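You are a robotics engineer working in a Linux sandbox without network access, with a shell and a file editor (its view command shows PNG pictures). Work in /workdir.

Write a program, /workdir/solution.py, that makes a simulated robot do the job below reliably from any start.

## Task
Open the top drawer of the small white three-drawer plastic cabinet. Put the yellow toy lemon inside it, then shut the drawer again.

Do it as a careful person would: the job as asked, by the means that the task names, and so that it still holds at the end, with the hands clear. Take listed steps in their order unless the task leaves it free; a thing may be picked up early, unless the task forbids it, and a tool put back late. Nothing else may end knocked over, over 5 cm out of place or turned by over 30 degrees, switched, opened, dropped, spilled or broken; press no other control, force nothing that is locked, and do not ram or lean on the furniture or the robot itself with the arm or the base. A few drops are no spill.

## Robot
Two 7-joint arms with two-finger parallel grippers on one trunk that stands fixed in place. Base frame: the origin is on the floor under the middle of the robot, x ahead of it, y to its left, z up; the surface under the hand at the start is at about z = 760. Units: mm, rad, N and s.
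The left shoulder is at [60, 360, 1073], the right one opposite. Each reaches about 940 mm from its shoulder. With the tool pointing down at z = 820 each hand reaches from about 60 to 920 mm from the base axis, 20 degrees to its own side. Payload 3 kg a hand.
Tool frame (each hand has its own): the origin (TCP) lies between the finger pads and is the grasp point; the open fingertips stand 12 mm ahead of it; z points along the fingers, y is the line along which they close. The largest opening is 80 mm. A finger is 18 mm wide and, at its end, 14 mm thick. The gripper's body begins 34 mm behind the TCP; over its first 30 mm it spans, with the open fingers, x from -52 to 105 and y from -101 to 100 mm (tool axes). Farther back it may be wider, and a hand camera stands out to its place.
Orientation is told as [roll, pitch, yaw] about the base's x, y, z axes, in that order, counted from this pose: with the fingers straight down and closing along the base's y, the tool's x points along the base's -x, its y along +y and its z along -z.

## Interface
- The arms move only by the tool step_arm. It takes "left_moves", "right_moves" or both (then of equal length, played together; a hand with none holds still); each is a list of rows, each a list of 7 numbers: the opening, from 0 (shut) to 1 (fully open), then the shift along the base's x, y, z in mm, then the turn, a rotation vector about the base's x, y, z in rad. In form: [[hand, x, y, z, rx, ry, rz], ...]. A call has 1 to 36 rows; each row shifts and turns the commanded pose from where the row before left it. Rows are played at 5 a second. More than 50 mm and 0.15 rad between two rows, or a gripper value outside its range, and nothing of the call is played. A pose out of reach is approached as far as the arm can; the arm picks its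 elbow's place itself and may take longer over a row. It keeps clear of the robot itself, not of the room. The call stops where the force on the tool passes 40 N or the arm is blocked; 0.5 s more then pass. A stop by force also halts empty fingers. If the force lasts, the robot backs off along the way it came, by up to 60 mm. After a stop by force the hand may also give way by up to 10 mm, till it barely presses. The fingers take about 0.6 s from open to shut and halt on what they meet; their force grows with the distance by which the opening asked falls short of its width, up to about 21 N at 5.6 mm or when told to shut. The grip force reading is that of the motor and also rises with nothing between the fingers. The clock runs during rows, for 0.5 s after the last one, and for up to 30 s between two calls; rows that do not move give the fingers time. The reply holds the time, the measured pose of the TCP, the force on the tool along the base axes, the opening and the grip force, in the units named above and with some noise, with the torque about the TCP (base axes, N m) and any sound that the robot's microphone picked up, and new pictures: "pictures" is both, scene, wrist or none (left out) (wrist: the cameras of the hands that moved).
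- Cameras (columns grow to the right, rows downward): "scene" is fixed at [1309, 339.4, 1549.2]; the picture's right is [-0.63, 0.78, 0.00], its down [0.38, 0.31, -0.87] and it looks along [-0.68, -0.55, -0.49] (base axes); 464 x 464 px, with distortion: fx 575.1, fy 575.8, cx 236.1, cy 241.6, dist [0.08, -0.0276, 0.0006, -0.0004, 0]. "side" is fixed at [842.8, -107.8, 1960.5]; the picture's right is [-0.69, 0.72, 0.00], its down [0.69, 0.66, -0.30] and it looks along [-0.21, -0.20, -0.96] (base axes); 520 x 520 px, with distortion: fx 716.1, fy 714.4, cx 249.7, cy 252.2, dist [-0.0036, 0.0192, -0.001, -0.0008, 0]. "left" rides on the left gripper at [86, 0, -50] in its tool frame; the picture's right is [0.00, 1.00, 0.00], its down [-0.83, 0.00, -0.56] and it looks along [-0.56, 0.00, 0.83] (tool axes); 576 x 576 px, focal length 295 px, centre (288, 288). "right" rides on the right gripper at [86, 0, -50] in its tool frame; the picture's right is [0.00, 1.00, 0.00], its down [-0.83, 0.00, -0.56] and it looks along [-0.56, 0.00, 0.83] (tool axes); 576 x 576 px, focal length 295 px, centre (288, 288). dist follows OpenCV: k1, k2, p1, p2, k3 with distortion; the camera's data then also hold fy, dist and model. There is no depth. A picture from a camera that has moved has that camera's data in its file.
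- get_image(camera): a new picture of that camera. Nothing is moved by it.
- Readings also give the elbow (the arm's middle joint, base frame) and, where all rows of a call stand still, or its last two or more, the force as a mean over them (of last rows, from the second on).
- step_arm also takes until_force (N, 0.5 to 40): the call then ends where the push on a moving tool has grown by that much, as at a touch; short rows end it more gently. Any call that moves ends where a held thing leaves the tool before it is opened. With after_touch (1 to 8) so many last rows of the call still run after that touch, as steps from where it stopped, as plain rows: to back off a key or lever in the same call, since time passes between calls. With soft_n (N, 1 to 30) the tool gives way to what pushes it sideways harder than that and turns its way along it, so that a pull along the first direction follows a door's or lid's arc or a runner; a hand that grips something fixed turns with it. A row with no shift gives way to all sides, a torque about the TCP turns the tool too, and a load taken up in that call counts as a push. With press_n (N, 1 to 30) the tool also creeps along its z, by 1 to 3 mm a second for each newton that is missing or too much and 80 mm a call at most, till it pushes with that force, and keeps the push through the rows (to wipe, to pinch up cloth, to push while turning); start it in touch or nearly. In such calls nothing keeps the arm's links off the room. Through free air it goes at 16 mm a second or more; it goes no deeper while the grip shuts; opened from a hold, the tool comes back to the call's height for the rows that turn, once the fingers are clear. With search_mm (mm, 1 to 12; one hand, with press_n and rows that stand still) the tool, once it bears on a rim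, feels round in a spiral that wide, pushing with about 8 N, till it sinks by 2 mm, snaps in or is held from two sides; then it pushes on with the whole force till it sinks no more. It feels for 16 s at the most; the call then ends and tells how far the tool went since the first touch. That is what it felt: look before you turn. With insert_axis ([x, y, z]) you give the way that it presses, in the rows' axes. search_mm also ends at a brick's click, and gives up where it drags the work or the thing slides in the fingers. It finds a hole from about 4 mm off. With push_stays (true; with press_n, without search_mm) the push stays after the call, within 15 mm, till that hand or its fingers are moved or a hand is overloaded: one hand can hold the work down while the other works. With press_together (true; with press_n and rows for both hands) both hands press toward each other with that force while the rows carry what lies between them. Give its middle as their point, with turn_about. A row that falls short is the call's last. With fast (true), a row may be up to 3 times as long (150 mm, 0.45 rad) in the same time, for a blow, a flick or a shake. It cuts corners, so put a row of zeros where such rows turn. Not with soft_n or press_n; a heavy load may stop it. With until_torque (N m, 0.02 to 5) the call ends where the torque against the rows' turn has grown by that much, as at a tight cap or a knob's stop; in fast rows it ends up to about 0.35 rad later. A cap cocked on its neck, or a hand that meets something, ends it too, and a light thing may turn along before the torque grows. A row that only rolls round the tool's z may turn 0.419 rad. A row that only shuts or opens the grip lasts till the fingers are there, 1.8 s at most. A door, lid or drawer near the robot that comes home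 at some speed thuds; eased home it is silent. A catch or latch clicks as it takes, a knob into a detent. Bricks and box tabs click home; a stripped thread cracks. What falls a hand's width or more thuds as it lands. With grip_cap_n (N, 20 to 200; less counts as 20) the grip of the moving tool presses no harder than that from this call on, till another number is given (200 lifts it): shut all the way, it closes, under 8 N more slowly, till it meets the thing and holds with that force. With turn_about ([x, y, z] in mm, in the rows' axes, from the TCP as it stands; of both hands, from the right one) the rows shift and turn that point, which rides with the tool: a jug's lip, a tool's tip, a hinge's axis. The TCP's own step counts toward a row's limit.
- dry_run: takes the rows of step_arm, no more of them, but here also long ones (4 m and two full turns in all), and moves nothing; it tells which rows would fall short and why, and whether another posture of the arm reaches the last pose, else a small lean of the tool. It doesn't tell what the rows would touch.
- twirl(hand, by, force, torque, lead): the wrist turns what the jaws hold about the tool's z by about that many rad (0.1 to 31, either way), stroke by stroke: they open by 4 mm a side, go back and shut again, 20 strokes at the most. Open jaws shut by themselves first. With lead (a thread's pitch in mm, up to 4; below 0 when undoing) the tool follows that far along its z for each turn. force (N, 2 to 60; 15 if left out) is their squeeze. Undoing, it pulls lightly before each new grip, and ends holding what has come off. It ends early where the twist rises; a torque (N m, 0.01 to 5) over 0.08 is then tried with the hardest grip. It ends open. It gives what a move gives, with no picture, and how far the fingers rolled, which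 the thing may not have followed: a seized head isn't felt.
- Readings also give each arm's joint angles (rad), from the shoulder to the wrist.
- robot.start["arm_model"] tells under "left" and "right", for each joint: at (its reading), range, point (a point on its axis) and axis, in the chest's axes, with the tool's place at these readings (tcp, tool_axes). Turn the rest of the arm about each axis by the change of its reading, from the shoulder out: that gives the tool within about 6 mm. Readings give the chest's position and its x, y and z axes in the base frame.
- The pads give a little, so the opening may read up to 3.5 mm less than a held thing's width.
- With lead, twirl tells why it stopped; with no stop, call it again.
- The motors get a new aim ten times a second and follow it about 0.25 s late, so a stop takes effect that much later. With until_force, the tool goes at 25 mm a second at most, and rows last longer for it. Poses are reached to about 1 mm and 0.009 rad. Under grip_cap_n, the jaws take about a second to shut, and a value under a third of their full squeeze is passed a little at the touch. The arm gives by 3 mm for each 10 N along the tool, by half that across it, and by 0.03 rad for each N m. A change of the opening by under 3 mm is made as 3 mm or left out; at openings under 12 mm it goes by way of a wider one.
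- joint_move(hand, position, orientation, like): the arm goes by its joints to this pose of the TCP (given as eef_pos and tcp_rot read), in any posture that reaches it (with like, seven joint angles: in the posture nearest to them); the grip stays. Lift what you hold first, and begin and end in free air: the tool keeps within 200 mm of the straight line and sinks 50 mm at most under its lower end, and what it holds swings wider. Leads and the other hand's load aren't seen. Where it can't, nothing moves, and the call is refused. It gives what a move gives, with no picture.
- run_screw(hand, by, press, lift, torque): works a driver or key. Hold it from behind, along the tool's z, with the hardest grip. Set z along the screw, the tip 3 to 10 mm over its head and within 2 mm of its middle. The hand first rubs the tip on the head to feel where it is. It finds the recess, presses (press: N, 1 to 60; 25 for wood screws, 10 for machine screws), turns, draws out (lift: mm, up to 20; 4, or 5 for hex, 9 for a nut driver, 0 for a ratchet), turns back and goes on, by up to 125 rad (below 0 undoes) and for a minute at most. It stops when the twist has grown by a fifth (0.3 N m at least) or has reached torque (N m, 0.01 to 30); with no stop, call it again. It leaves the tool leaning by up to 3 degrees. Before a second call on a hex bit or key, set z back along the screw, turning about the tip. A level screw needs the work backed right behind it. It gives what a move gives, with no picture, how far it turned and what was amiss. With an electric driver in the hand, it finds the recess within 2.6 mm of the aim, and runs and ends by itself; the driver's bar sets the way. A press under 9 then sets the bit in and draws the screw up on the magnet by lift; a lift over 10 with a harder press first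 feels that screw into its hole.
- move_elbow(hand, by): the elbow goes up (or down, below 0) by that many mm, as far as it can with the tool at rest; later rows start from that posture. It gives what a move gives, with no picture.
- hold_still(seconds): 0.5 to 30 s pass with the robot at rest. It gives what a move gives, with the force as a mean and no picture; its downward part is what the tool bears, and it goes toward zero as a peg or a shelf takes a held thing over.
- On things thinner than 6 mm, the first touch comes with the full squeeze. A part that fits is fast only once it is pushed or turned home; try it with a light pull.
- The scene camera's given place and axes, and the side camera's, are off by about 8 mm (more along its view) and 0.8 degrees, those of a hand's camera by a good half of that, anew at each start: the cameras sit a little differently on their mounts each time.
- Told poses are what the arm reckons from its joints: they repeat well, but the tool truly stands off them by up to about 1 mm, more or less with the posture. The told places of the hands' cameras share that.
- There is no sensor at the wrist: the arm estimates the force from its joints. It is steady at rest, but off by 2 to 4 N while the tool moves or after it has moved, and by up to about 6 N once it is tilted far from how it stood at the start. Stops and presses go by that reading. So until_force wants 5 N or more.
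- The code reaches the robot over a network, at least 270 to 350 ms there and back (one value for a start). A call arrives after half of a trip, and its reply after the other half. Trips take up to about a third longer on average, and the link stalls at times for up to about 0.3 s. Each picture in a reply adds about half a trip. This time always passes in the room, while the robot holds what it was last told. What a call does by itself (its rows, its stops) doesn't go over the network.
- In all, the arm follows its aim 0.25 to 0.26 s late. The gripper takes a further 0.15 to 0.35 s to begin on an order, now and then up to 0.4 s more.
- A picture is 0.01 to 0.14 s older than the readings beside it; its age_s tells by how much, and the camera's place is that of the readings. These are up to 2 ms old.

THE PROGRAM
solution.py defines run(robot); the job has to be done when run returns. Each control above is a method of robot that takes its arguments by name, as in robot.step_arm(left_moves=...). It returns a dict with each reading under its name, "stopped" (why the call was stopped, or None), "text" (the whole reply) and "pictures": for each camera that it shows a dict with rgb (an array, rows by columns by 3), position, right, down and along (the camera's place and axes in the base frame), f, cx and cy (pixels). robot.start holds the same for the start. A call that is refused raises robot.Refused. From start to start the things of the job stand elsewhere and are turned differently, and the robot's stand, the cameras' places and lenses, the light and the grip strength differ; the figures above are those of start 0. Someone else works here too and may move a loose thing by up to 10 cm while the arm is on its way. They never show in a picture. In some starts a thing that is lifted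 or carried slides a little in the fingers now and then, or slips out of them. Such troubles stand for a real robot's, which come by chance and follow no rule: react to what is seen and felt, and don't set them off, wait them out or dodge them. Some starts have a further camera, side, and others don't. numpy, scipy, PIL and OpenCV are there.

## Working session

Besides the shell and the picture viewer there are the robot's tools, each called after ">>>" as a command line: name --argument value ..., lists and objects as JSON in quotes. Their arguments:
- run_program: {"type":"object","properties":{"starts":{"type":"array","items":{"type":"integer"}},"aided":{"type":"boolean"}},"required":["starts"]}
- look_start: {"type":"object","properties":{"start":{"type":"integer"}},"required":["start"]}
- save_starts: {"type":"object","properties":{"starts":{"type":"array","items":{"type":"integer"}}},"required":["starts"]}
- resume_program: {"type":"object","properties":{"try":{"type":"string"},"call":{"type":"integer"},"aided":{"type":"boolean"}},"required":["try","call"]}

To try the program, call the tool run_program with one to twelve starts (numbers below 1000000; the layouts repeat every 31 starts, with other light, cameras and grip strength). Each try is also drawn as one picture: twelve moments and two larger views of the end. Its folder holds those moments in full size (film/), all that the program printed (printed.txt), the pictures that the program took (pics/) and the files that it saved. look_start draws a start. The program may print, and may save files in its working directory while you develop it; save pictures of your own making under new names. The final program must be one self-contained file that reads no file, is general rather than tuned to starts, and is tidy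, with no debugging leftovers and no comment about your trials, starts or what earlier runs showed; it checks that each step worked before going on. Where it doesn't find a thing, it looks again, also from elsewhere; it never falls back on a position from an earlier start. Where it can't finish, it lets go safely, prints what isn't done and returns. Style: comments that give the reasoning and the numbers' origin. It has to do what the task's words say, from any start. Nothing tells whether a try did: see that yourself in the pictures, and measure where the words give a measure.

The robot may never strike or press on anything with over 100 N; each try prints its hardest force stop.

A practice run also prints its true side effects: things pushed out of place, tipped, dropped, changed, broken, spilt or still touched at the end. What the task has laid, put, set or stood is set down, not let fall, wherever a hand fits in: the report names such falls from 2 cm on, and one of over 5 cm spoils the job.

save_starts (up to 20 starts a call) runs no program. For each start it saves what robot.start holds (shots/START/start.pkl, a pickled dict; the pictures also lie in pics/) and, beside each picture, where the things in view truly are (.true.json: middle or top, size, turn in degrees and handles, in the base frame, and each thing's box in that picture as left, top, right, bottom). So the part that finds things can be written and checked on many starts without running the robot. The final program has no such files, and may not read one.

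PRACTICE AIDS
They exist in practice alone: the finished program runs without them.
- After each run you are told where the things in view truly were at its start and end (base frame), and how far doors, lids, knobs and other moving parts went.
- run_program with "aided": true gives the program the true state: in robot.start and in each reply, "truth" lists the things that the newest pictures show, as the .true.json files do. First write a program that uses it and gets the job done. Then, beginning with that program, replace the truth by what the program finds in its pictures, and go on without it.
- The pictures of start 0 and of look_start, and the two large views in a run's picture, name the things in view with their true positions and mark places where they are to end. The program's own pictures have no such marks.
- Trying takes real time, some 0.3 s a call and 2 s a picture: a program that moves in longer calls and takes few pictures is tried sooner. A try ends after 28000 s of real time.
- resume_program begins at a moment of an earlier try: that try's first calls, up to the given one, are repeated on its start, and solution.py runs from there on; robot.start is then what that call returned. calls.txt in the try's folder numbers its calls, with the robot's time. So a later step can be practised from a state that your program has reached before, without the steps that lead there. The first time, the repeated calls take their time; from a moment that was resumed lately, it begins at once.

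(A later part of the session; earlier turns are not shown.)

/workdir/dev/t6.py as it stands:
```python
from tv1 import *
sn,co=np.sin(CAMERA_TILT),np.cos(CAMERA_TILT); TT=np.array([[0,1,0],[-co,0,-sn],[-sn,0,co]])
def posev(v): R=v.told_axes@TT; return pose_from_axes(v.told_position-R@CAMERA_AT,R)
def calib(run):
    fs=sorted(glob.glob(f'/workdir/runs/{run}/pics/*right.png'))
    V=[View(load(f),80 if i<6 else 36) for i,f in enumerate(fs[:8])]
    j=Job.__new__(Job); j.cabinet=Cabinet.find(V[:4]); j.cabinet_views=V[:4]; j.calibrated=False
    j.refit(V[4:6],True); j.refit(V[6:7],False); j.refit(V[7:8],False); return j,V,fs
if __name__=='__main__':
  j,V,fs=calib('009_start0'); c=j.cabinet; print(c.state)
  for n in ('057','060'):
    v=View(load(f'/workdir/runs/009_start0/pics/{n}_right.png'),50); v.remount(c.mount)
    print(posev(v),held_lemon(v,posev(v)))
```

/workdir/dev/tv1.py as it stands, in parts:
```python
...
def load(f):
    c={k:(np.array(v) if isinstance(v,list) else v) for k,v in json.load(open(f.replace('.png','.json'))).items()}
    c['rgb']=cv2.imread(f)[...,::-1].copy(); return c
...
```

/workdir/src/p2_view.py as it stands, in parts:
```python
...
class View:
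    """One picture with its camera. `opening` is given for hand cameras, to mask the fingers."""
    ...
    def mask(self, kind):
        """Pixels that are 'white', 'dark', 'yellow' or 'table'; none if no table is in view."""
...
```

>>> run_program --starts '[63,64,65,67,68,69,72,73,74,75]'

```text
start 63: the program ran to its end; ended at 196 s after 72 calls; force stops 0; side effects: none; picture: runs/012_start63/film.png
truly, at the start (base frame, mm): top plastic drawer middle [1052.0, -284.0, 976.0], slid to 0.0 (shut 0.0, open 210.0); toy lemon middle [499.0, -247.0, 785.0], turned -140.0 degrees; camera pan head middle [423.0, -452.0, 1215.0], turned to -0.0 degrees (shut 0.0, open 35.0); side depth camera middle [441.0, -437.0, 1262.0], turned to 27.0 degrees (shut 0.0, open 55.0); side camera cable middle [407.0, -528.0, 922.0]; memory stick middle [339.0, -379.0, 839.0], turned -90.0 degrees; recorder cable plug middle [334.0, -439.0, 839.0], turned -90.0 degrees; recorder power switch middle [279.0, -379.0, 824.0], turned to -11.0 degrees (shut -11.0, open 11.0); camera recorder middle [305.0, -445.0, 791.0], turned -90.0 degrees; record button middle [279.0, -505.0, 823.0], slid to -0.0 (shut 0.0, open 2.0); small screwdriver middle [736.0, 48.0, 767.0], turned -43.0 degrees
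truly, at the end (base frame, mm): top plastic drawer middle [1052.0, -283.0, 976.0], slid to -0.0 (shut 0.0, open 210.0); toy lemon middle [949.0, -268.0, 988.0], turned -138.0 degrees; top plastic drawer inside top [1020.0, -248.0, 963.0], turned -138.0 degrees; side depth camera middle [441.0, -437.0, 1262.0], turned to 27.0 degrees (shut 0.0, open 55.0); camera pan head middle [423.0, -452.0, 1215.0], turned to -0.0 degrees (shut 0.0, open 35.0)
truly, parts that move: top plastic drawer slides from 0 (shut) to 210 (open) mm: 0 at the start, 0 to 197.6 on the way, -0 at the end; camera pan head turns from 0 (shut) to 35 (open) degrees: -0 at the start, -0 to -0 on the way, -0 at the end; side depth camera turns from 0 (shut) to 55 (open) degrees: 27 at the start, 27 to 27 on the way, 27 at the end; recorder power switch turns from -11 (shut) to 11 (open) degrees: -11 at the start, -11 to -11 on the way, -11 at the end; record button slides from 0 (shut) to 2 (open) mm: -0 at the start, -0 to -0 on the way, -0 at the end; middle plastic drawer slides from 0 (shut) to 210 (open) mm: 0 at the start, 0 to 0 on the way, 0 at the end; bottom plastic drawer slides from 0 (shut) to 210 (open) mm: 0 at the start, 0 to 0 on the way, 0 at the end
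The top drawer is 195.4 mm out.
The lemon lies in the drawer.
The top drawer is 0.3 mm out.
Done: the lemon is in the top drawer and the drawer is shut.

start 64: the program ran to its end; ended at 345 s after 125 calls; force stops 0; side effects: none; picture: runs/012_start64/film.png
truly, at the start (base frame, mm): top plastic drawer middle [1052.0, -284.0, 976.0], slid to 0.0 (shut 0.0, open 210.0); toy lemon middle [494.0, -105.0, 785.0], turned 36.0 degrees; top plastic drawer inside top [1020.0, -248.0, 963.0], turned -138.0 degrees; side camera cable middle [406.0, -528.0, 922.0]; memory stick middle [339.0, -379.0, 839.0], turned -90.0 degrees
truly, at the end (base frame, mm): top plastic drawer middle [1051.0, -283.0, 976.0], slid to 0.0 (shut 0.0, open 210.0); toy lemon middle [955.0, -276.0, 988.0], turned 38.0 degrees; top plastic drawer inside top [1019.0, -248.0, 963.0], turned -138.0 degrees; tilt lock knob middle [413.0, -435.0, 1233.0], turned to 0.0 degrees (shut 0.0, open 90.0); side depth camera middle [441.0, -437.0, 1262.0], turned to 27.0 degrees (shut 0.0, open 55.0); camera pan head middle [423.0, -452.0, 1215.0], turned to -0.0 degrees (shut 0.0, open 35.0); side camera plug middle [466.0, -462.0, 1231.0], turned -90.0 degrees; pan lock knob middle [430.0, -473.0, 1212.0], turned to 0.0 degrees (shut 0.0, open 90.0)
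truly, parts that move: top plastic drawer slides from 0 (shut) to 210 (open) mm: 0 at the start, 0 to 197.8 on the way, 0 at the end; middle plastic drawer slides from 0 (shut) to 210 (open) mm: 0 at the start, 0 to 0 on the way, 0 at the end; bottom plastic drawer slides from 0 (shut) to 210 (open) mm: 0 at the start, 0 to 0 on the way, 0 at the end; side depth camera turns from 0 (shut) to 55 (open) degrees: 27 at the start, 27 to 27 on the way, 27 at the end; recorder power switch turns from -11 (shut) to 11 (open) degrees: -11 at the start, -11 to -11 on the way, -11 at the end; record button slides from 0 (shut) to 2 (open) mm: -0 at the start, -0 to -0 on the way, -0 at the end; tilt lock knob turns from 0 (shut) to 90 (open) degrees: 0 at the start, 0 to 0 on the way, 0 at the end; camera pan head turns from 0 (shut) to 35 (open) degrees: -0 at the start, -0 to -0 on the way, -0 at the end
The top drawer is 195.3 mm out.
Fetching the lemon: there is no clear way to the lemon.
The top drawer is 0.0 mm out.
The top drawer is 196.1 mm out.
The lemon lies in the drawer.
The top drawer is 0.0 mm out.
Done: the lemon is in the top drawer and the drawer is shut.

start 65: the program ran to its end; ended at 197 s after 70 calls; force stops 0; side effects: none; picture: runs/012_start65/film.png
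truly, at the start (base frame, mm): top plastic drawer middle [1052.0, -334.0, 976.0], slid to 0.0 (shut 0.0, open 210.0); toy lemon middle [510.0, -194.0, 785.0], turned -42.0 degrees; top plastic drawer inside top [1020.0, -298.0, 963.0], turned -138.0 degrees; side depth camera middle [441.0, -487.0, 1262.0], turned to 27.0 degrees (shut 0.0, open 55.0); camera pan head middle [423.0, -502.0, 1215.0], turned to -0.0 degrees (shut 0.0, open 35.0); pan lock knob middle [430.0, -523.0, 1212.0], turned to 0.0 degrees (shut 0.0, open 90.0); side camera plug middle [466.0, -512.0, 1231.0], turned -90.0 degrees; memory stick middle [339.0, -429.0, 839.0], turned -90.0 degrees; side camera cable middle [407.0, -578.0, 922.0]; recorder power switch middle [279.0, -429.0, 824.0], turned to -11.0 degrees (shut -11.0, open 11.0); recorder cable plug middle [334.0, -489.0, 839.0], turned -90.0 degrees; toy eggplant middle [572.0, -47.0, 776.0], turned -81.0 degrees
truly, at the end (base frame, mm): top plastic drawer middle [1052.0, -333.0, 976.0], slid to 0.0 (shut 0.0, open 210.0); toy lemon middle [954.0, -323.0, 988.0], turned 42.0 degrees; top plastic drawer inside top [1020.0, -298.0, 963.0], turned -138.0 degrees; side depth camera middle [441.0, -487.0, 1262.0], turned to 27.0 degrees (shut 0.0, open 55.0); camera pan head middle [423.0, -502.0, 1215.0], turned to -0.0 degrees (shut 0.0, open 35.0); side camera plug middle [466.0, -512.0, 1231.0], turned -90.0 degrees; pan lock knob middle [430.0, -523.0, 1212.0], turned to 0.0 degrees (shut 0.0, open 90.0)
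truly, parts that move: top plastic drawer slides from 0 (shut) to 210 (open) mm: 0 at the start, 0 to 197.3 on the way, 0 at the end; side depth camera turns from 0 (shut) to 55 (open) degrees: 27 at the start, 27 to 27 on the way, 27 at the end; camera pan head turns from 0 (shut) to 35 (open) degrees: -0 at the start, -0 to -0 on the way, -0 at the end; pan lock knob turns from 0 (shut) to 90 (open) degrees: 0 at the start, 0 to 0 on the way, 0 at the end; recorder power switch turns from -11 (shut) to 11 (open) degrees: -11 at the start, -11 to -11 on the way, -11 at the end; middle plastic drawer slides from 0 (shut) to 210 (open) mm: 0 at the start, 0 to 0 on the way, 0 at the end; bottom plastic drawer slides from 0 (shut) to 210 (open) mm: 0 at the start, 0 to 0 on the way, 0 at the end
The top drawer is 196.3 mm out.
The lemon lies in the drawer.
The top drawer is 0.0 mm out.
Done: the lemon is in the top drawer and the drawer is shut.

start 67: the program ran to its end; ended at 182 s after 78 calls; force stops 8, the hardest at 40 N; side effects: none; picture: runs/012_start67/film.png
truly, at the start (base frame, mm): top plastic drawer middle [1052.0, -334.0, 976.0], slid to 0.0 (shut 0.0, open 210.0); toy lemon middle [522.0, -378.0, 785.0], turned -114.0 degrees; side camera cable middle [407.0, -578.0, 922.0]; memory stick middle [339.0, -429.0, 839.0], turned -90.0 degrees; recorder cable plug middle [334.0, -489.0, 839.0], turned -90.0 degrees; toy eggplant middle [572.0, -47.0, 776.0], turned -81.0 degrees; recorder power switch middle [279.0, -429.0, 824.0], turned to -11.0 degrees (shut -11.0, open 11.0); toy carrot middle [636.0, -128.0, 780.0], turned -20.0 degrees; small screwdriver middle [736.0, -2.0, 767.0], turned -43.0 degrees; camera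 recorder middle [305.0, -495.0, 791.0], turned -90.0 degrees
truly, at the end (base frame, mm): top plastic drawer middle [920.0, -186.0, 976.0], slid to 197.1 (shut 0.0, open 210.0); toy lemon middle [522.0, -378.0, 785.0], turned -114.0 degrees; top plastic drawer inside top [888.0, -151.0, 963.0], turned -138.0 degrees; tilt lock knob middle [413.0, -485.0, 1233.0], turned to 0.0 degrees (shut 0.0, open 90.0); side depth camera middle [441.0, -487.0, 1262.0], turned to 27.0 degrees (shut 0.0, open 55.0); camera pan head middle [423.0, -502.0, 1215.0], turned to 0.0 degrees (shut 0.0, open 35.0); side camera plug middle [466.0, -512.0, 1231.0], turned -90.0 degrees; pan lock knob middle [430.0, -523.0, 1212.0], turned to 0.0 degrees (shut 0.0, open 90.0)
truly, parts that move: top plastic drawer slides from 0 (shut) to 210 (open) mm: 0 at the start, 0 to 197.1 on the way, 197.1 at the end; recorder power switch turns from -11 (shut) to 11 (open) degrees: -11 at the start, -11 to -11 on the way, -11 at the end; middle plastic drawer slides from 0 (shut) to 210 (open) mm: 0 at the start, 0 to 0 on the way, 0 at the end; bottom plastic drawer slides from 0 (shut) to 210 (open) mm: 0 at the start, 0 to 0 on the way, 0 at the end; record button slides from 0 (shut) to 2 (open) mm: -0 at the start, -0 to -0 on the way, -0 at the end; tilt lock knob turns from 0 (shut) to 90 (open) degrees: 0 at the start, 0 to 0 on the way, 0 at the end; side depth camera turns from 0 (shut) to 55 (open) degrees: 27 at the start, 27 to 27 on the way, 27 at the end; camera pan head turns from 0 (shut) to 35 (open) degrees: 0 at the start, 0 to 0 on the way, 0 at the end
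The top drawer is 195.1 mm out.
Fetching the lemon: the right arm was stopped: stopped in row 9 (right hand): the force on the tool passed its limit at 40 N (the readings are from after the stop); the commanded pose is now the measured one.
Fetching the lemon: the right arm was stopped: stopped in row 9 (right hand): the force on the tool passed its limit at 40 N (the readings are from after the stop); the commanded pose is now the measured one.
Fetching the lemon: the right arm was stopped: stopped in row 10 (right hand): the force on the tool passed its limit at 40 N (the readings are from after the stop); the commanded pose is now the measured one.
Fetching the lemon: the right arm was stopped: stopped in row 10 (right hand): the force on the tool passed its limit at 40 N (the readings are from after the stop); the commanded pose is now the measured one.
Fetching the lemon: the right arm was stopped: stopped in row 9 (right hand): the force on the tool passed its limit at 40 N (the readings are from after the stop); the commanded pose is now the measured one.
Fetching the lemon: the right arm was stopped: stopped in row 9 (right hand): the force on the tool passed its limit at 40 N (the readings are from after the stop); the commanded pose is now the measured one.
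Fetching the lemon: the right arm was stopped: stopped in row 9 (right hand): the force on the tool passed its limit at 40 N (the readings are from after the stop); the commanded pose is now the measured one.
Fetching the lemon: the right arm was stopped: stopped in row 9 (right hand): the force on the tool passed its limit at 40 N (the readings are from after the stop); the commanded pose is now the measured one.
Giving up: the lemon is not in the drawer after eight attempts. Not done: put the lemon into it, shut the drawer.

start 68: the program ran to its end; ended at 193 s after 67 calls; force stops 0; side effects: none; picture: runs/012_start68/film.png
truly, at the start (base frame, mm): top plastic drawer middle [1052.0, -384.0, 976.0], slid to 0.0 (shut 0.0, open 210.0); toy lemon middle [511.0, -291.0, 785.0], turned -120.0 degrees; top plastic drawer inside top [1020.0, -348.0, 963.0], turned -138.0 degrees; side camera plug middle [466.0, -562.0, 1231.0], turned -90.0 degrees; side depth camera middle [441.0, -537.0, 1262.0], turned to 27.0 degrees (shut 0.0, open 55.0); camera pan head middle [423.0, -552.0, 1215.0], turned to -0.0 degrees (shut 0.0, open 35.0); pan lock knob middle [430.0, -573.0, 1212.0], turned to 0.0 degrees (shut 0.0, open 90.0); side camera cable middle [407.0, -628.0, 922.0]; memory stick middle [339.0, -479.0, 839.0], turned -90.0 degrees; toy eggplant middle [572.0, -97.0, 776.0], turned -81.0 degrees; recorder cable plug middle [334.0, -539.0, 839.0], turned -90.0 degrees
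truly, at the end (base frame, mm): top plastic drawer middle [1051.0, -383.0, 976.0], slid to -0.0 (shut 0.0, open 210.0); toy lemon middle [952.0, -373.0, 988.0], turned -137.0 degrees; top plastic drawer inside top [1019.0, -347.0, 963.0], turned -138.0 degrees; side depth camera middle [441.0, -537.0, 1262.0], turned to 27.0 degrees (shut 0.0, open 55.0); camera pan head middle [423.0, -552.0, 1215.0], turned to -0.0 degrees (shut 0.0, open 35.0); side camera plug middle [466.0, -562.0, 1231.0], turned -90.0 degrees
truly, parts that move: top plastic drawer slides from 0 (shut) to 210 (open) mm: 0 at the start, 0 to 197.7 on the way, -0 at the end; side depth camera turns from 0 (shut) to 55 (open) degrees: 27 at the start, 27 to 27 on the way, 27 at the end; camera pan head turns from 0 (shut) to 35 (open) degrees: -0 at the start, -0 to -0 on the way, -0 at the end; pan lock knob turns from 0 (shut) to 90 (open) degrees: 0 at the start, 0 to 0 on the way, 0 at the end; middle plastic drawer slides from 0 (shut) to 210 (open) mm: 0 at the start, 0 to 0 on the way, 0 at the end; bottom plastic drawer slides from 0 (shut) to 210 (open) mm: 0 at the start, 0 to 0 on the way, 0 at the end; record button slides from 0 (shut) to 2 (open) mm: -0 at the start, -0 to -0 on the way, -0 at the end
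The top drawer is 195.8 mm out.
The lemon lies in the drawer.
The top drawer is 0.0 mm out.
Done: the lemon is in the top drawer and the drawer is shut.

start 69: the program ran to its end; ended at 204 s after 70 calls; force stops 0; side effects: none; picture: runs/012_start69/film.png
truly, at the start (base frame, mm): top plastic drawer middle [1052.0, -334.0, 976.0], slid to 0.0 (shut 0.0, open 210.0); toy lemon middle [618.0, -388.0, 785.0], turned 89.0 degrees; tilt lock knob middle [413.0, -485.0, 1233.0], turned to 0.0 degrees (shut 0.0, open 90.0); camera pan head middle [423.0, -502.0, 1215.0], turned to -0.0 degrees (shut 0.0, open 35.0); side depth camera middle [441.0, -487.0, 1262.0], turned to 27.0 degrees (shut 0.0, open 55.0); side camera plug middle [466.0, -512.0, 1231.0], turned -90.0 degrees; memory stick middle [339.0, -429.0, 839.0], turned -90.0 degrees; side camera cable middle [407.0, -578.0, 922.0]; recorder power switch middle [279.0, -429.0, 824.0], turned to -11.0 degrees (shut -11.0, open 11.0); recorder cable plug middle [334.0, -489.0, 839.0], turned -90.0 degrees; camera recorder middle [305.0, -495.0, 791.0], turned -90.0 degrees; record button middle [279.0, -555.0, 823.0], slid to -0.0 (shut 0.0, open 2.0)
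truly, at the end (base frame, mm): top plastic drawer middle [1051.0, -333.0, 976.0], slid to 0.0 (shut 0.0, open 210.0); toy lemon middle [960.0, -312.0, 988.0], turned 46.0 degrees; top plastic drawer inside top [1019.0, -297.0, 963.0], turned -138.0 degrees; tilt lock knob middle [413.0, -485.0, 1233.0], turned to 0.0 degrees (shut 0.0, open 90.0); side depth camera middle [441.0, -487.0, 1262.0], turned to 27.0 degrees (shut 0.0, open 55.0); camera pan head middle [423.0, -502.0, 1215.0], turned to -0.0 degrees (shut 0.0, open 35.0); side camera plug middle [466.0, -512.0, 1231.0], turned -90.0 degrees
truly, parts that move: top plastic drawer slides from 0 (shut) to 210 (open) mm: 0 at the start, 0 to 196.9 on the way, 0 at the end; tilt lock knob turns from 0 (shut) to 90 (open) degrees: 0 at the start, 0 to 0 on the way, 0 at the end; camera pan head turns from 0 (shut) to 35 (open) degrees: -0 at the start, -0 to -0 on the way, -0 at the end; side depth camera turns from 0 (shut) to 55 (open) degrees: 27 at the start, 27 to 27 on the way, 27 at the end; recorder power switch turns from -11 (shut) to 11 (open) degrees: -11 at the start, -11 to -11 on the way, -11 at the end; record button slides from 0 (shut) to 2 (open) mm: -0 at the start, -0 to -0 on the way, -0 at the end; middle plastic drawer slides from 0 (shut) to 210 (open) mm: 0 at the start, 0 to 0 on the way, 0 at the end; bottom plastic drawer slides from 0 (shut) to 210 (open) mm: 0 at the start, 0 to 0 on the way, 0 at the end
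The top drawer is 195.5 mm out.
The lemon lies in the drawer.
The top drawer is 0.0 mm out.
Done: the lemon is in the top drawer and the drawer is shut.

start 72: the program ran to its end; ended at 203 s after 71 calls; force stops 0; side effects: none; picture: runs/012_start72/film.png
truly, at the start (base frame, mm): top plastic drawer middle [1052.0, -334.0, 976.0], slid to 0.0 (shut 0.0, open 210.0); toy lemon middle [611.0, -378.0, 785.0], turned -38.0 degrees; tilt lock knob middle [413.0, -485.0, 1233.0], turned to 0.0 degrees (shut 0.0, open 90.0); side depth camera middle [441.0, -487.0, 1262.0], turned to 27.0 degrees (shut 0.0, open 55.0); camera pan head middle [423.0, -502.0, 1215.0], turned to -0.0 degrees (shut 0.0, open 35.0); side camera plug middle [466.0, -512.0, 1231.0], turned -90.0 degrees; side camera cable middle [406.0, -578.0, 922.0]; memory stick middle [339.0, -429.0, 839.0], turned -90.0 degrees; recorder cable plug middle [334.0, -489.0, 839.0], turned -90.0 degrees; recorder power switch middle [279.0, -429.0, 824.0], turned to -11.0 degrees (shut -11.0, open 11.0)
truly, at the end (base frame, mm): top plastic drawer middle [1051.0, -334.0, 976.0], slid to 0.0 (shut 0.0, open 210.0); toy lemon middle [954.0, -324.0, 988.0], turned 42.0 degrees; top plastic drawer inside top [1019.0, -298.0, 963.0], turned -138.0 degrees; tilt lock knob middle [413.0, -485.0, 1233.0], turned to 0.0 degrees (shut 0.0, open 90.0); side depth camera middle [441.0, -487.0, 1262.0], turned to 27.0 degrees (shut 0.0, open 55.0); camera pan head middle [423.0, -502.0, 1215.0], turned to -0.0 degrees (shut 0.0, open 35.0); side camera plug middle [466.0, -512.0, 1231.0], turned -90.0 degrees
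truly, parts that move: top plastic drawer slides from 0 (shut) to 210 (open) mm: 0 at the start, 0 to 197.5 on the way, 0 at the end; tilt lock knob turns from 0 (shut) to 90 (open) degrees: 0 at the start, 0 to 0 on the way, 0 at the end; side depth camera turns from 0 (shut) to 55 (open) degrees: 27 at the start, 27 to 27 on the way, 27 at the end; camera pan head turns from 0 (shut) to 35 (open) degrees: -0 at the start, -0 to -0 on the way, -0 at the end; recorder power switch turns from -11 (shut) to 11 (open) degrees: -11 at the start, -11 to -11 on the way, -11 at the end; middle plastic drawer slides from 0 (shut) to 210 (open) mm: 0 at the start, 0 to 0 on the way, 0 at the end; bottom plastic drawer slides from 0 (shut) to 210 (open) mm: 0 at the start, 0 to 0 on the way, 0 at the end; record button slides from 0 (shut) to 2 (open) mm: -0 at the start, -0 to -0 on the way, -0 at the end
The top drawer is 196.3 mm out.
The lemon lies in the drawer.
The top drawer is 0.0 mm out.
Done: the lemon is in the top drawer and the drawer is shut.

start 73: the program ran to its end; ended at 207 s after 71 calls; force stops 0; side effects: none; picture: runs/012_start73/film.png
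truly, at the start (base frame, mm): top plastic drawer middle [1052.0, -334.0, 976.0], slid to 0.0 (shut 0.0, open 210.0); toy lemon middle [512.0, -363.0, 785.0], turned 97.0 degrees; side depth camera middle [441.0, -487.0, 1262.0], turned to 27.0 degrees (shut 0.0, open 55.0); side camera cable middle [407.0, -578.0, 922.0]; memory stick middle [339.0, -429.0, 839.0], turned -90.0 degrees; recorder cable plug middle [334.0, -489.0, 839.0], turned -90.0 degrees
truly, at the end (base frame, mm): top plastic drawer middle [1051.0, -333.0, 976.0], slid to -0.0 (shut 0.0, open 210.0); toy lemon middle [951.0, -321.0, 988.0], turned 44.0 degrees; top plastic drawer inside top [1019.0, -297.0, 963.0], turned -138.0 degrees; tilt lock knob middle [413.0, -485.0, 1233.0], turned to 0.0 degrees (shut 0.0, open 90.0); side depth camera middle [441.0, -487.0, 1262.0], turned to 27.0 degrees (shut 0.0, open 55.0); camera pan head middle [423.0, -502.0, 1215.0], turned to -0.0 degrees (shut 0.0, open 35.0); side camera plug middle [466.0, -512.0, 1231.0], turned -90.0 degrees; pan lock knob middle [430.0, -523.0, 1212.0], turned to 0.0 degrees (shut 0.0, open 90.0)
truly, parts that move: top plastic drawer slides from 0 (shut) to 210 (open) mm: 0 at the start, 0 to 196.1 on the way, -0 at the end; side depth camera turns from 0 (shut) to 55 (open) degrees: 27 at the start, 27 to 27 on the way, 27 at the end; middle plastic drawer slides from 0 (shut) to 210 (open) mm: 0 at the start, 0 to 0 on the way, 0 at the end; bottom plastic drawer slides from 0 (shut) to 210 (open) mm: 0 at the start, 0 to 0 on the way, 0 at the end; recorder power switch turns from -11 (shut) to 11 (open) degrees: -11 at the start, -11 to -11 on the way, -11 at the end; tilt lock knob turns from 0 (shut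) to 90 (open) degrees: 0 at the start, 0 to 0 on the way, 0 at the end; camera pan head turns from 0 (shut) to 35 (open) degrees: -0 at the start, -0 to -0 on the way, -0 at the end; pan lock knob turns from 0 (shut) to 90 (open) degrees: 0 at the start, 0 to 0 on the way, 0 at the end
The top drawer is 194.5 mm out.
The lemon lies in the drawer.
The top drawer is 0.0 mm out.
Done: the lemon is in the top drawer and the drawer is shut.

start 74: the program ran to its end; ended at 188 s after 67 calls; force stops 0; side effects: none; picture: runs/012_start74/film.png
truly, at the start (base frame, mm): top plastic drawer middle [1052.0, -284.0, 976.0], slid to 0.0 (shut 0.0, open 210.0); toy lemon middle [542.0, -268.0, 785.0], turned 99.0 degrees; side camera cable middle [407.0, -528.0, 922.0]; toy eggplant middle [572.0, 3.0, 776.0], turned -81.0 degrees; small screwdriver middle [736.0, 48.0, 767.0], turned -43.0 degrees; toy carrot middle [636.0, -78.0, 780.0], turned -20.0 degrees; memory stick middle [339.0, -379.0, 839.0], turned -90.0 degrees
truly, at the end (base frame, mm): top plastic drawer middle [1051.0, -283.0, 976.0], slid to 0.2 (shut 0.0, open 210.0); toy lemon middle [951.0, -273.0, 988.0], turned 45.0 degrees; top plastic drawer inside top [1019.0, -248.0, 963.0], turned -138.0 degrees; tilt lock knob middle [413.0, -435.0, 1233.0], turned to 0.0 degrees (shut 0.0, open 90.0); side depth camera middle [441.0, -437.0, 1262.0], turned to 27.0 degrees (shut 0.0, open 55.0); camera pan head middle [423.0, -452.0, 1215.0], turned to -0.0 degrees (shut 0.0, open 35.0); side camera plug middle [466.0, -462.0, 1231.0], turned -90.0 degrees; pan lock knob middle [430.0, -473.0, 1212.0], turned to 0.0 degrees (shut 0.0, open 90.0)
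truly, parts that move: top plastic drawer slides from 0 (shut) to 210 (open) mm: 0 at the start, 0 to 197.3 on the way, 0.2 at the end; middle plastic drawer slides from 0 (shut) to 210 (open) mm: 0 at the start, 0 to 0.1 on the way, 0.1 at the end; bottom plastic drawer slides from 0 (shut) to 210 (open) mm: 0 at the start, 0 to 0 on the way, 0 at the end; recorder power switch turns from -11 (shut) to 11 (open) degrees: -11 at the start, -11 to -11 on the way, -11 at the end; record button slides from 0 (shut) to 2 (open) mm: -0 at the start, -0 to -0 on the way, -0 at the end; tilt lock knob turns from 0 (shut) to 90 (open) degrees: 0 at the start, 0 to 0 on the way, 0 at the end; side depth camera turns from 0 (shut) to 55 (open) degrees: 27 at the start, 27 to 27 on the way, 27 at the end; camera pan head turns from 0 (shut) to 35 (open) degrees: -0 at the start, -0 to -0 on the way, -0 at the end
The top drawer is 195.1 mm out.
The lemon lies in the drawer.
The top drawer is 0.6 mm out.
Done: the lemon is in the top drawer and the drawer is shut.

start 75: the program ran to its end; ended at 198 s after 68 calls; force stops 0; side effects: none; picture: runs/012_start75/film.png
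truly, at the start (base frame, mm): top plastic drawer middle [1052.0, -334.0, 976.0], slid to 0.0 (shut 0.0, open 210.0); toy lemon middle [598.0, -359.0, 785.0], turned -127.0 degrees; side depth camera middle [441.0, -487.0, 1262.0], turned to 27.0 degrees (shut 0.0, open 55.0); side camera plug middle [466.0, -512.0, 1231.0], turned -90.0 degrees; camera pan head middle [423.0, -502.0, 1215.0], turned to -0.0 degrees (shut 0.0, open 35.0); pan lock knob middle [430.0, -523.0, 1212.0], turned to 0.0 degrees (shut 0.0, open 90.0); side camera cable middle [406.0, -578.0, 922.0]; memory stick middle [339.0, -429.0, 839.0], turned -90.0 degrees; toy eggplant middle [572.0, -47.0, 776.0], turned -81.0 degrees
truly, at the end (base frame, mm): top plastic drawer middle [1052.0, -334.0, 976.0], slid to 0.0 (shut 0.0, open 210.0); toy lemon middle [960.0, -313.0, 988.0], turned -141.0 degrees; top plastic drawer inside top [1020.0, -298.0, 963.0], turned -138.0 degrees; tilt lock knob middle [413.0, -485.0, 1233.0], turned to 0.0 degrees (shut 0.0, open 90.0); side depth camera middle [441.0, -487.0, 1262.0], turned to 27.0 degrees (shut 0.0, open 55.0); camera pan head middle [423.0, -502.0, 1215.0], turned to -0.0 degrees (shut 0.0, open 35.0); side camera plug middle [466.0, -512.0, 1231.0], turned -90.0 degrees; pan lock knob middle [430.0, -523.0, 1212.0], turned to 0.0 degrees (shut 0.0, open 90.0)
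truly, parts that move: top plastic drawer slides from 0 (shut) to 210 (open) mm: 0 at the start, 0 to 196.6 on the way, 0 at the end; side depth camera turns from 0 (shut) to 55 (open) degrees: 27 at the start, 27 to 27 on the way, 27 at the end; camera pan head turns from 0 (shut) to 35 (open) degrees: -0 at the start, -0 to -0 on the way, -0 at the end; pan lock knob turns from 0 (shut) to 90 (open) degrees: 0 at the start, 0 to 0 on the way, 0 at the end; middle plastic drawer slides from 0 (shut) to 210 (open) mm: 0 at the start, 0 to 0 on the way, 0 at the end; bottom plastic drawer slides from 0 (shut) to 210 (open) mm: 0 at the start, 0 to 0 on the way, 0 at the end; recorder power switch turns from -11 (shut) to 11 (open) degrees: -11 at the start, -11 to -11 on the way, -11 at the end; record button slides from 0 (shut) to 2 (open) mm: -0 at the start, -0 to -0 on the way, -0 at the end
The top drawer is 194.4 mm out.
The lemon lies in the drawer.
The top drawer is 1.9 mm out.
Done: the lemon is in the top drawer and the drawer is shut.
```

```bash
cd /workdir && for s in 67 64; do echo == $s; cut -c1-220 runs/012_start$s/dbg.txt | grep -v ' fit' | head -24; done; sed -n 36,60p runs/012_start67/calls.txt | cut -c1-200; ls runs/012_start67/film
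```

```text
== 67
 L 520.5,-377.6,786,66; L 521.6,-377.0,786,66; L -; L 521.3,-379.1,786,65;  survey [1053.3 -334.3 1050. ] pole [] lemon [ 521.3 -379.1  785.5] 3.2s
  t32 grip 36.0 35.8 [ 831.6 -195.1 1206.7] [-0.2 -0.2 -0.5]
  t53 grip 0 6.6 [ 934.1 -203.8 1023.9] [-0.5 -0.3  3.3]
  t65 grip 36.0 35.6 [ 801.8  -55.9 1023.2] [ 0.6 -1.   1. ]
  t83 grip 72.0 71.6 [ 740.5  -99.9 1258.2] [ 0.4  0.9 -0.4]
 L 522.0,-378.7,786,65;  t93 grip 72.0 71.6 [ 459.1 -390.1 1093.9] [-0.8  0.  -0.3]
  t95 grip 72.0 71.6 [ 459.  -390.1 1093.9] [-0.8 -0.2 -0.3]
  t97 grip 72.0 71.6 [ 459.1 -390.1 1093.9] [-0.9  0.  -0.3]
 L 521.9,-378.6,786,65;  t105 grip 72.0 71.6 [ 458.6 -390.9 1093.7] [ 0.6 -0.3 -0.4]
  t107 grip 72.0 71.6 [ 458.6 -390.9 1093.7] [ 0.5 -0.4 -0.4]
  t109 grip 72.0 71.6 [ 458.6 -390.9 1093.7] [ 0.6 -0.4 -0.5]
 L 521.9,-378.5,786,65;  t117 grip 72.0 71.6 [ 458.2 -392.4 1093.7] [-0.3  0.7 -0.2]
  t119 grip 72.0 71.6 [ 458.2 -392.4 1093.7] [-0.3  0.6 -0.2]
  t121 grip 72.0 71.6 [ 458.2 -392.4 1093.7] [-0.7  0.6 -0.2]
 L 522.1,-378.5,786,65;  t129 grip 72.0 71.6 [ 458.2 -393.3 1092.9] [0.5 0.4 0. ]
  t131 grip 72.0 71.6 [ 458.2 -393.3 1092.9] [ 0.4  0.4 -0.1]
  t133 grip 72.0 71.6 [ 458.2 -393.3 1092.9] [0.4 0.5 0.1]
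 L 521.5,-378.8,786,64;  t141 grip 72.0 71.6 [ 458.6 -390.2 1093.7] [-0.3  0.2 -0.1]
  t143 grip 72.0 71.6 [ 458.6 -390.2 1093.7] [-0.1  0.5  0. ]
  t145 grip 72.0 71.6 [ 458.6 -390.2 1093.7] [-0.5  0.2  0. ]
 L 522.0,-378.6,786,66;  t152 grip 72.0 71.6 [ 458.2 -388.6 1093.7] [-0.7 -0.4 -1.1]
  t154 grip 72.0 71.6 [ 458.2 -388.6 1093.7] [-0.9 -0.6 -1.4]
  t156 grip 72.0 71.6 [ 458.2 -388.6 1093.7] [-0.6 -0.5 -1.3]
 L 522.1,-378.7,786,65;  t164 grip 72.0 71.6 [ 458.6 -390.8 1093.5] [-0.2  0.  -0.3]
== 64
 L 492.2,-104.6,786,39; L 492.3,-104.6,786,36; L 969.8,59.5,786,23; L -;  survey [1052.5 -284.6 1050. ] pole [[ 430. -460.]] lemon [969.8  59.5 785.5] 3.2s
  t30 grip 36.0 36.4 [ 831.2 -145.6 1207.1] [-1.3 -0.2 -1.3]
  t48 grip 0 6.5 [ 934.1 -152.5 1024.6] [-1.5  1.4 -2.4]
  t60 grip 36.0 36.5 [ 802.4   -5.2 1024.1] [-3.  -1.5 -1.1]
  t78 grip 72.0 72.5 [ 740.1  -49.7 1258.5] [-1.4 -0.5 -2. ]
 L -; L 968.8,62.8,786,177; L 968.9,64.9,786,171;  t90 grip 36.0 36.5 [ 742.8  102.7 1029.8] [-2.9  1.2 -1.5]
  t106 grip 0 6.5 [ 804.9   -6.8 1024.6] [ 0.2  1.2 -2.2]
  t118 grip 36.0 36.5 [ 936.4 -154.1 1024.8] [-0.3  0.2 -3.7]
  t135 grip 72.0 72.5 [ 831.7 -143.5 1207.7] [-0.6  0.3 -0.9]
 L 455.1,-106.0,786,42; L 493.5,-104.5,786,36; L 493.0,-104.5,786,38;  grasp [ 493.  -104.5  788.5] [ 0.   0.  37.8] 1 14 0.5s
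 L 493.2,-104.6,786,38; L 493.5,-104.2,786,37;  t159 grip 0 49.9 [ 493.7 -104.7  788.2] [0.2 2.3 2.5]
  held [-1.2  0.2  3.4]
  held [-1.3  0.2  3. ]
  t182 grip 72.0 71.8 [ 508.1 -250.7  790.1] [-0.1 -0.3 -0.2]
  t188 grip 36.0 35.8 [ 508.4 -249.8  919.6] [-0.2 -2.3 -0.8]
  t204 grip 0 6.5 [ 933.7 -152.7 1024.7] [-1.9 -0.3 -0.4]
  t216 grip 36.0 36.5 [ 800.3   -4.2 1024.4] [-0.7  1.1 -3.4]
  t234 grip 72.0 72.5 [ 738.3  -49.1 1258.4] [-0.4 -0.5 -2. ]
 L 507.7,-250.7,786,179; L 507.6,-251.0,786,2;  grasp [ 507.6 -251.   788.5] [0.  0.  1.7] 1 16 0.7s
 L 507.8,-250.6,786,0; L 508.2,-250.6,786,179;  t261 grip 0 50.0 [ 508.6 -250.4  788.9] [ 0.  -1.1 -0.7]
  held [-0.7  0.4  4.3]
  place [273.1  66.  -87. ] [401.8   5.   17.2] gap 9.0 2 103 1.2s
  held [-2.1  0.3  4.4]
  t283 grip 63.0 63.0 [ 819.3 -124.6 1002.3] [-0.9 -0.6  0.8]
36 97.0 s step_arm
37 99.8 s step_arm
38 100.2 s get_image
39 103.0 s step_arm
40 105.0 s step_arm
41 106.8 s step_arm
42 108.7 s step_arm
43 111.6 s step_arm
44 112.0 s get_image
45 115.0 s step_arm
46 116.8 s step_arm
47 118.7 s step_arm
48 120.6 s step_arm
49 123.6 s step_arm
50 124.0 s get_image
51 127.0 s step_arm
52 128.9 s step_arm
53 130.8 s step_arm
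54 132.7 s step_arm
55 135.8 s step_arm
56 136.1 s get_image
57 138.9 s step_arm
58 140.8 s step_arm
59 142.7 s step_arm
60 144.6 s step_arm
00_0s.png
01_18s.png
02_32s.png
03_50s.png
04_68s.png
05_83s.png
06_95s.png
07_107s.png
08_124s.png
09_147s.png
10_166s.png
11_182s.png
```

View /workdir/runs/012_start67/film.png

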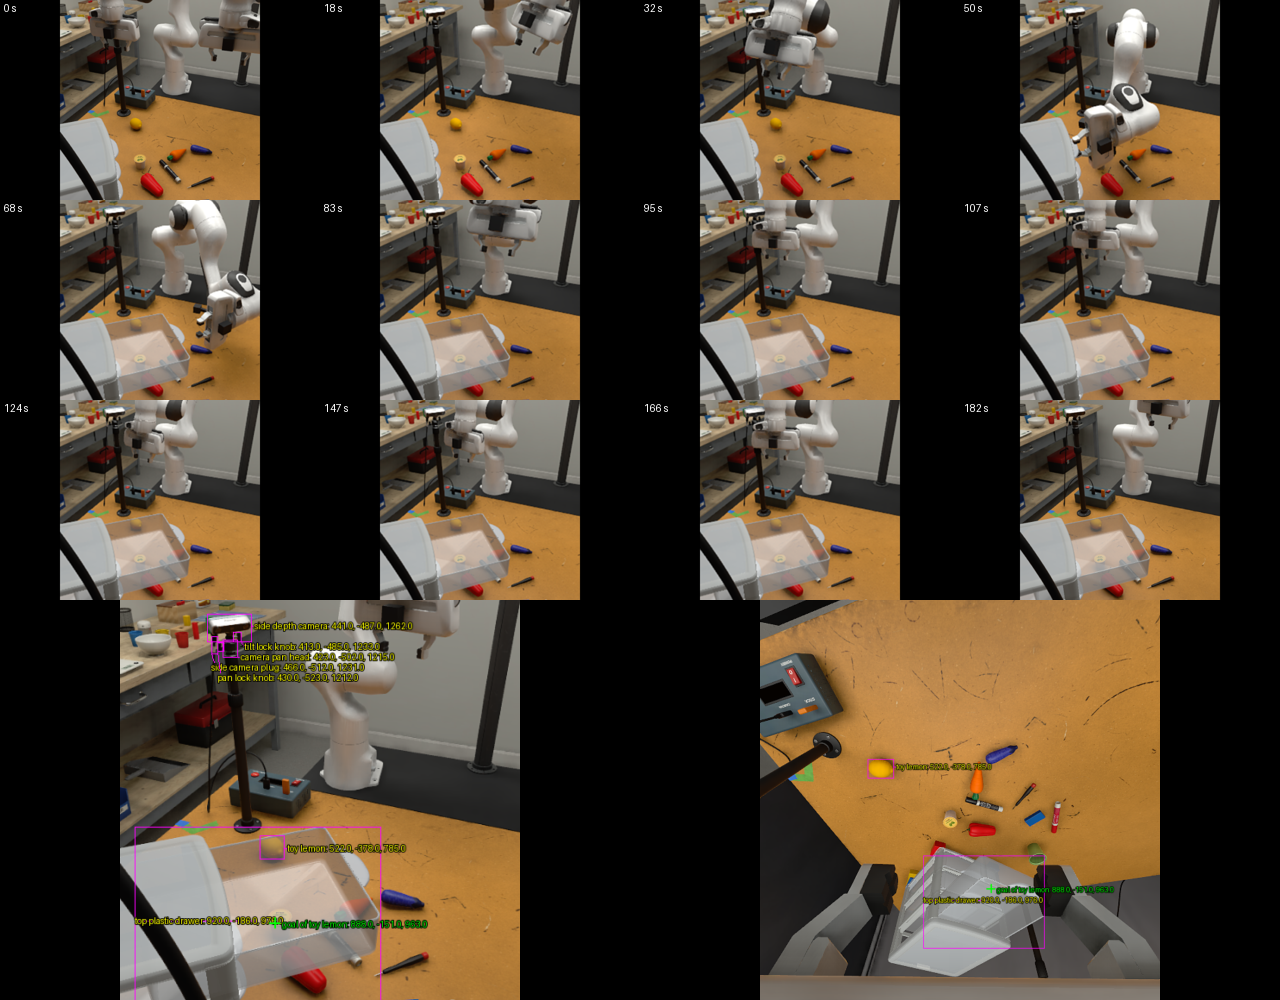

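```bash
cd /workdir && cat > dev/t13.py <<'E'
from t6 import *
import sys
def views(run):
    R=sorted(glob.glob(f'/workdir/runs/{run}/pics/*right.png')); L=sorted(glob.glob(f'/workdir/runs/{run}/pics/*left.png'))
    return [View(load(f),80) for f in R[:4]+L[1:2]]
if __name__=='__main__':
    rows=[]
    V=views('012_start67')
    rows.append(np.hstack([cv2.resize(v.colour[...,::-1].astype(np.uint8),(400,400)) for v in V]))
    rows.append(np.hstack([cv2.resize(np.dstack([v.mask('dark')*255,v.mask('table')*160,v.usable*60]).astype(np.uint8),(400,400)) for v in V]))
    print([v.table for v in V])
    V=views('012_start64')
    rows.append(np.hstack([cv2.resize(v.colour[...,::-1].astype(np.uint8),(400,400)) for v in V]))
    rows.append(np.hstack([cv2.resize(np.dstack([v.mask('dark')*255,v.mask('table')*100,v.mask('yellow')*255]).astype(np.uint8),(400,400)) for v in V]))
    cv2.imwrite('/workdir/v/a.png',np.vstack(rows))
E
cd dev && python3 t13.py
```

```text
[array([171.88, 116.67,  49.78], dtype=float32), array([176.91, 120.24,  50.27], dtype=float32), array([164.02, 110.73,  45.6 ], dtype=float32), array([186.54, 126.61,  53.45], dtype=float32), array([172.15, 120.33,  51.56], dtype=float32)]
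```

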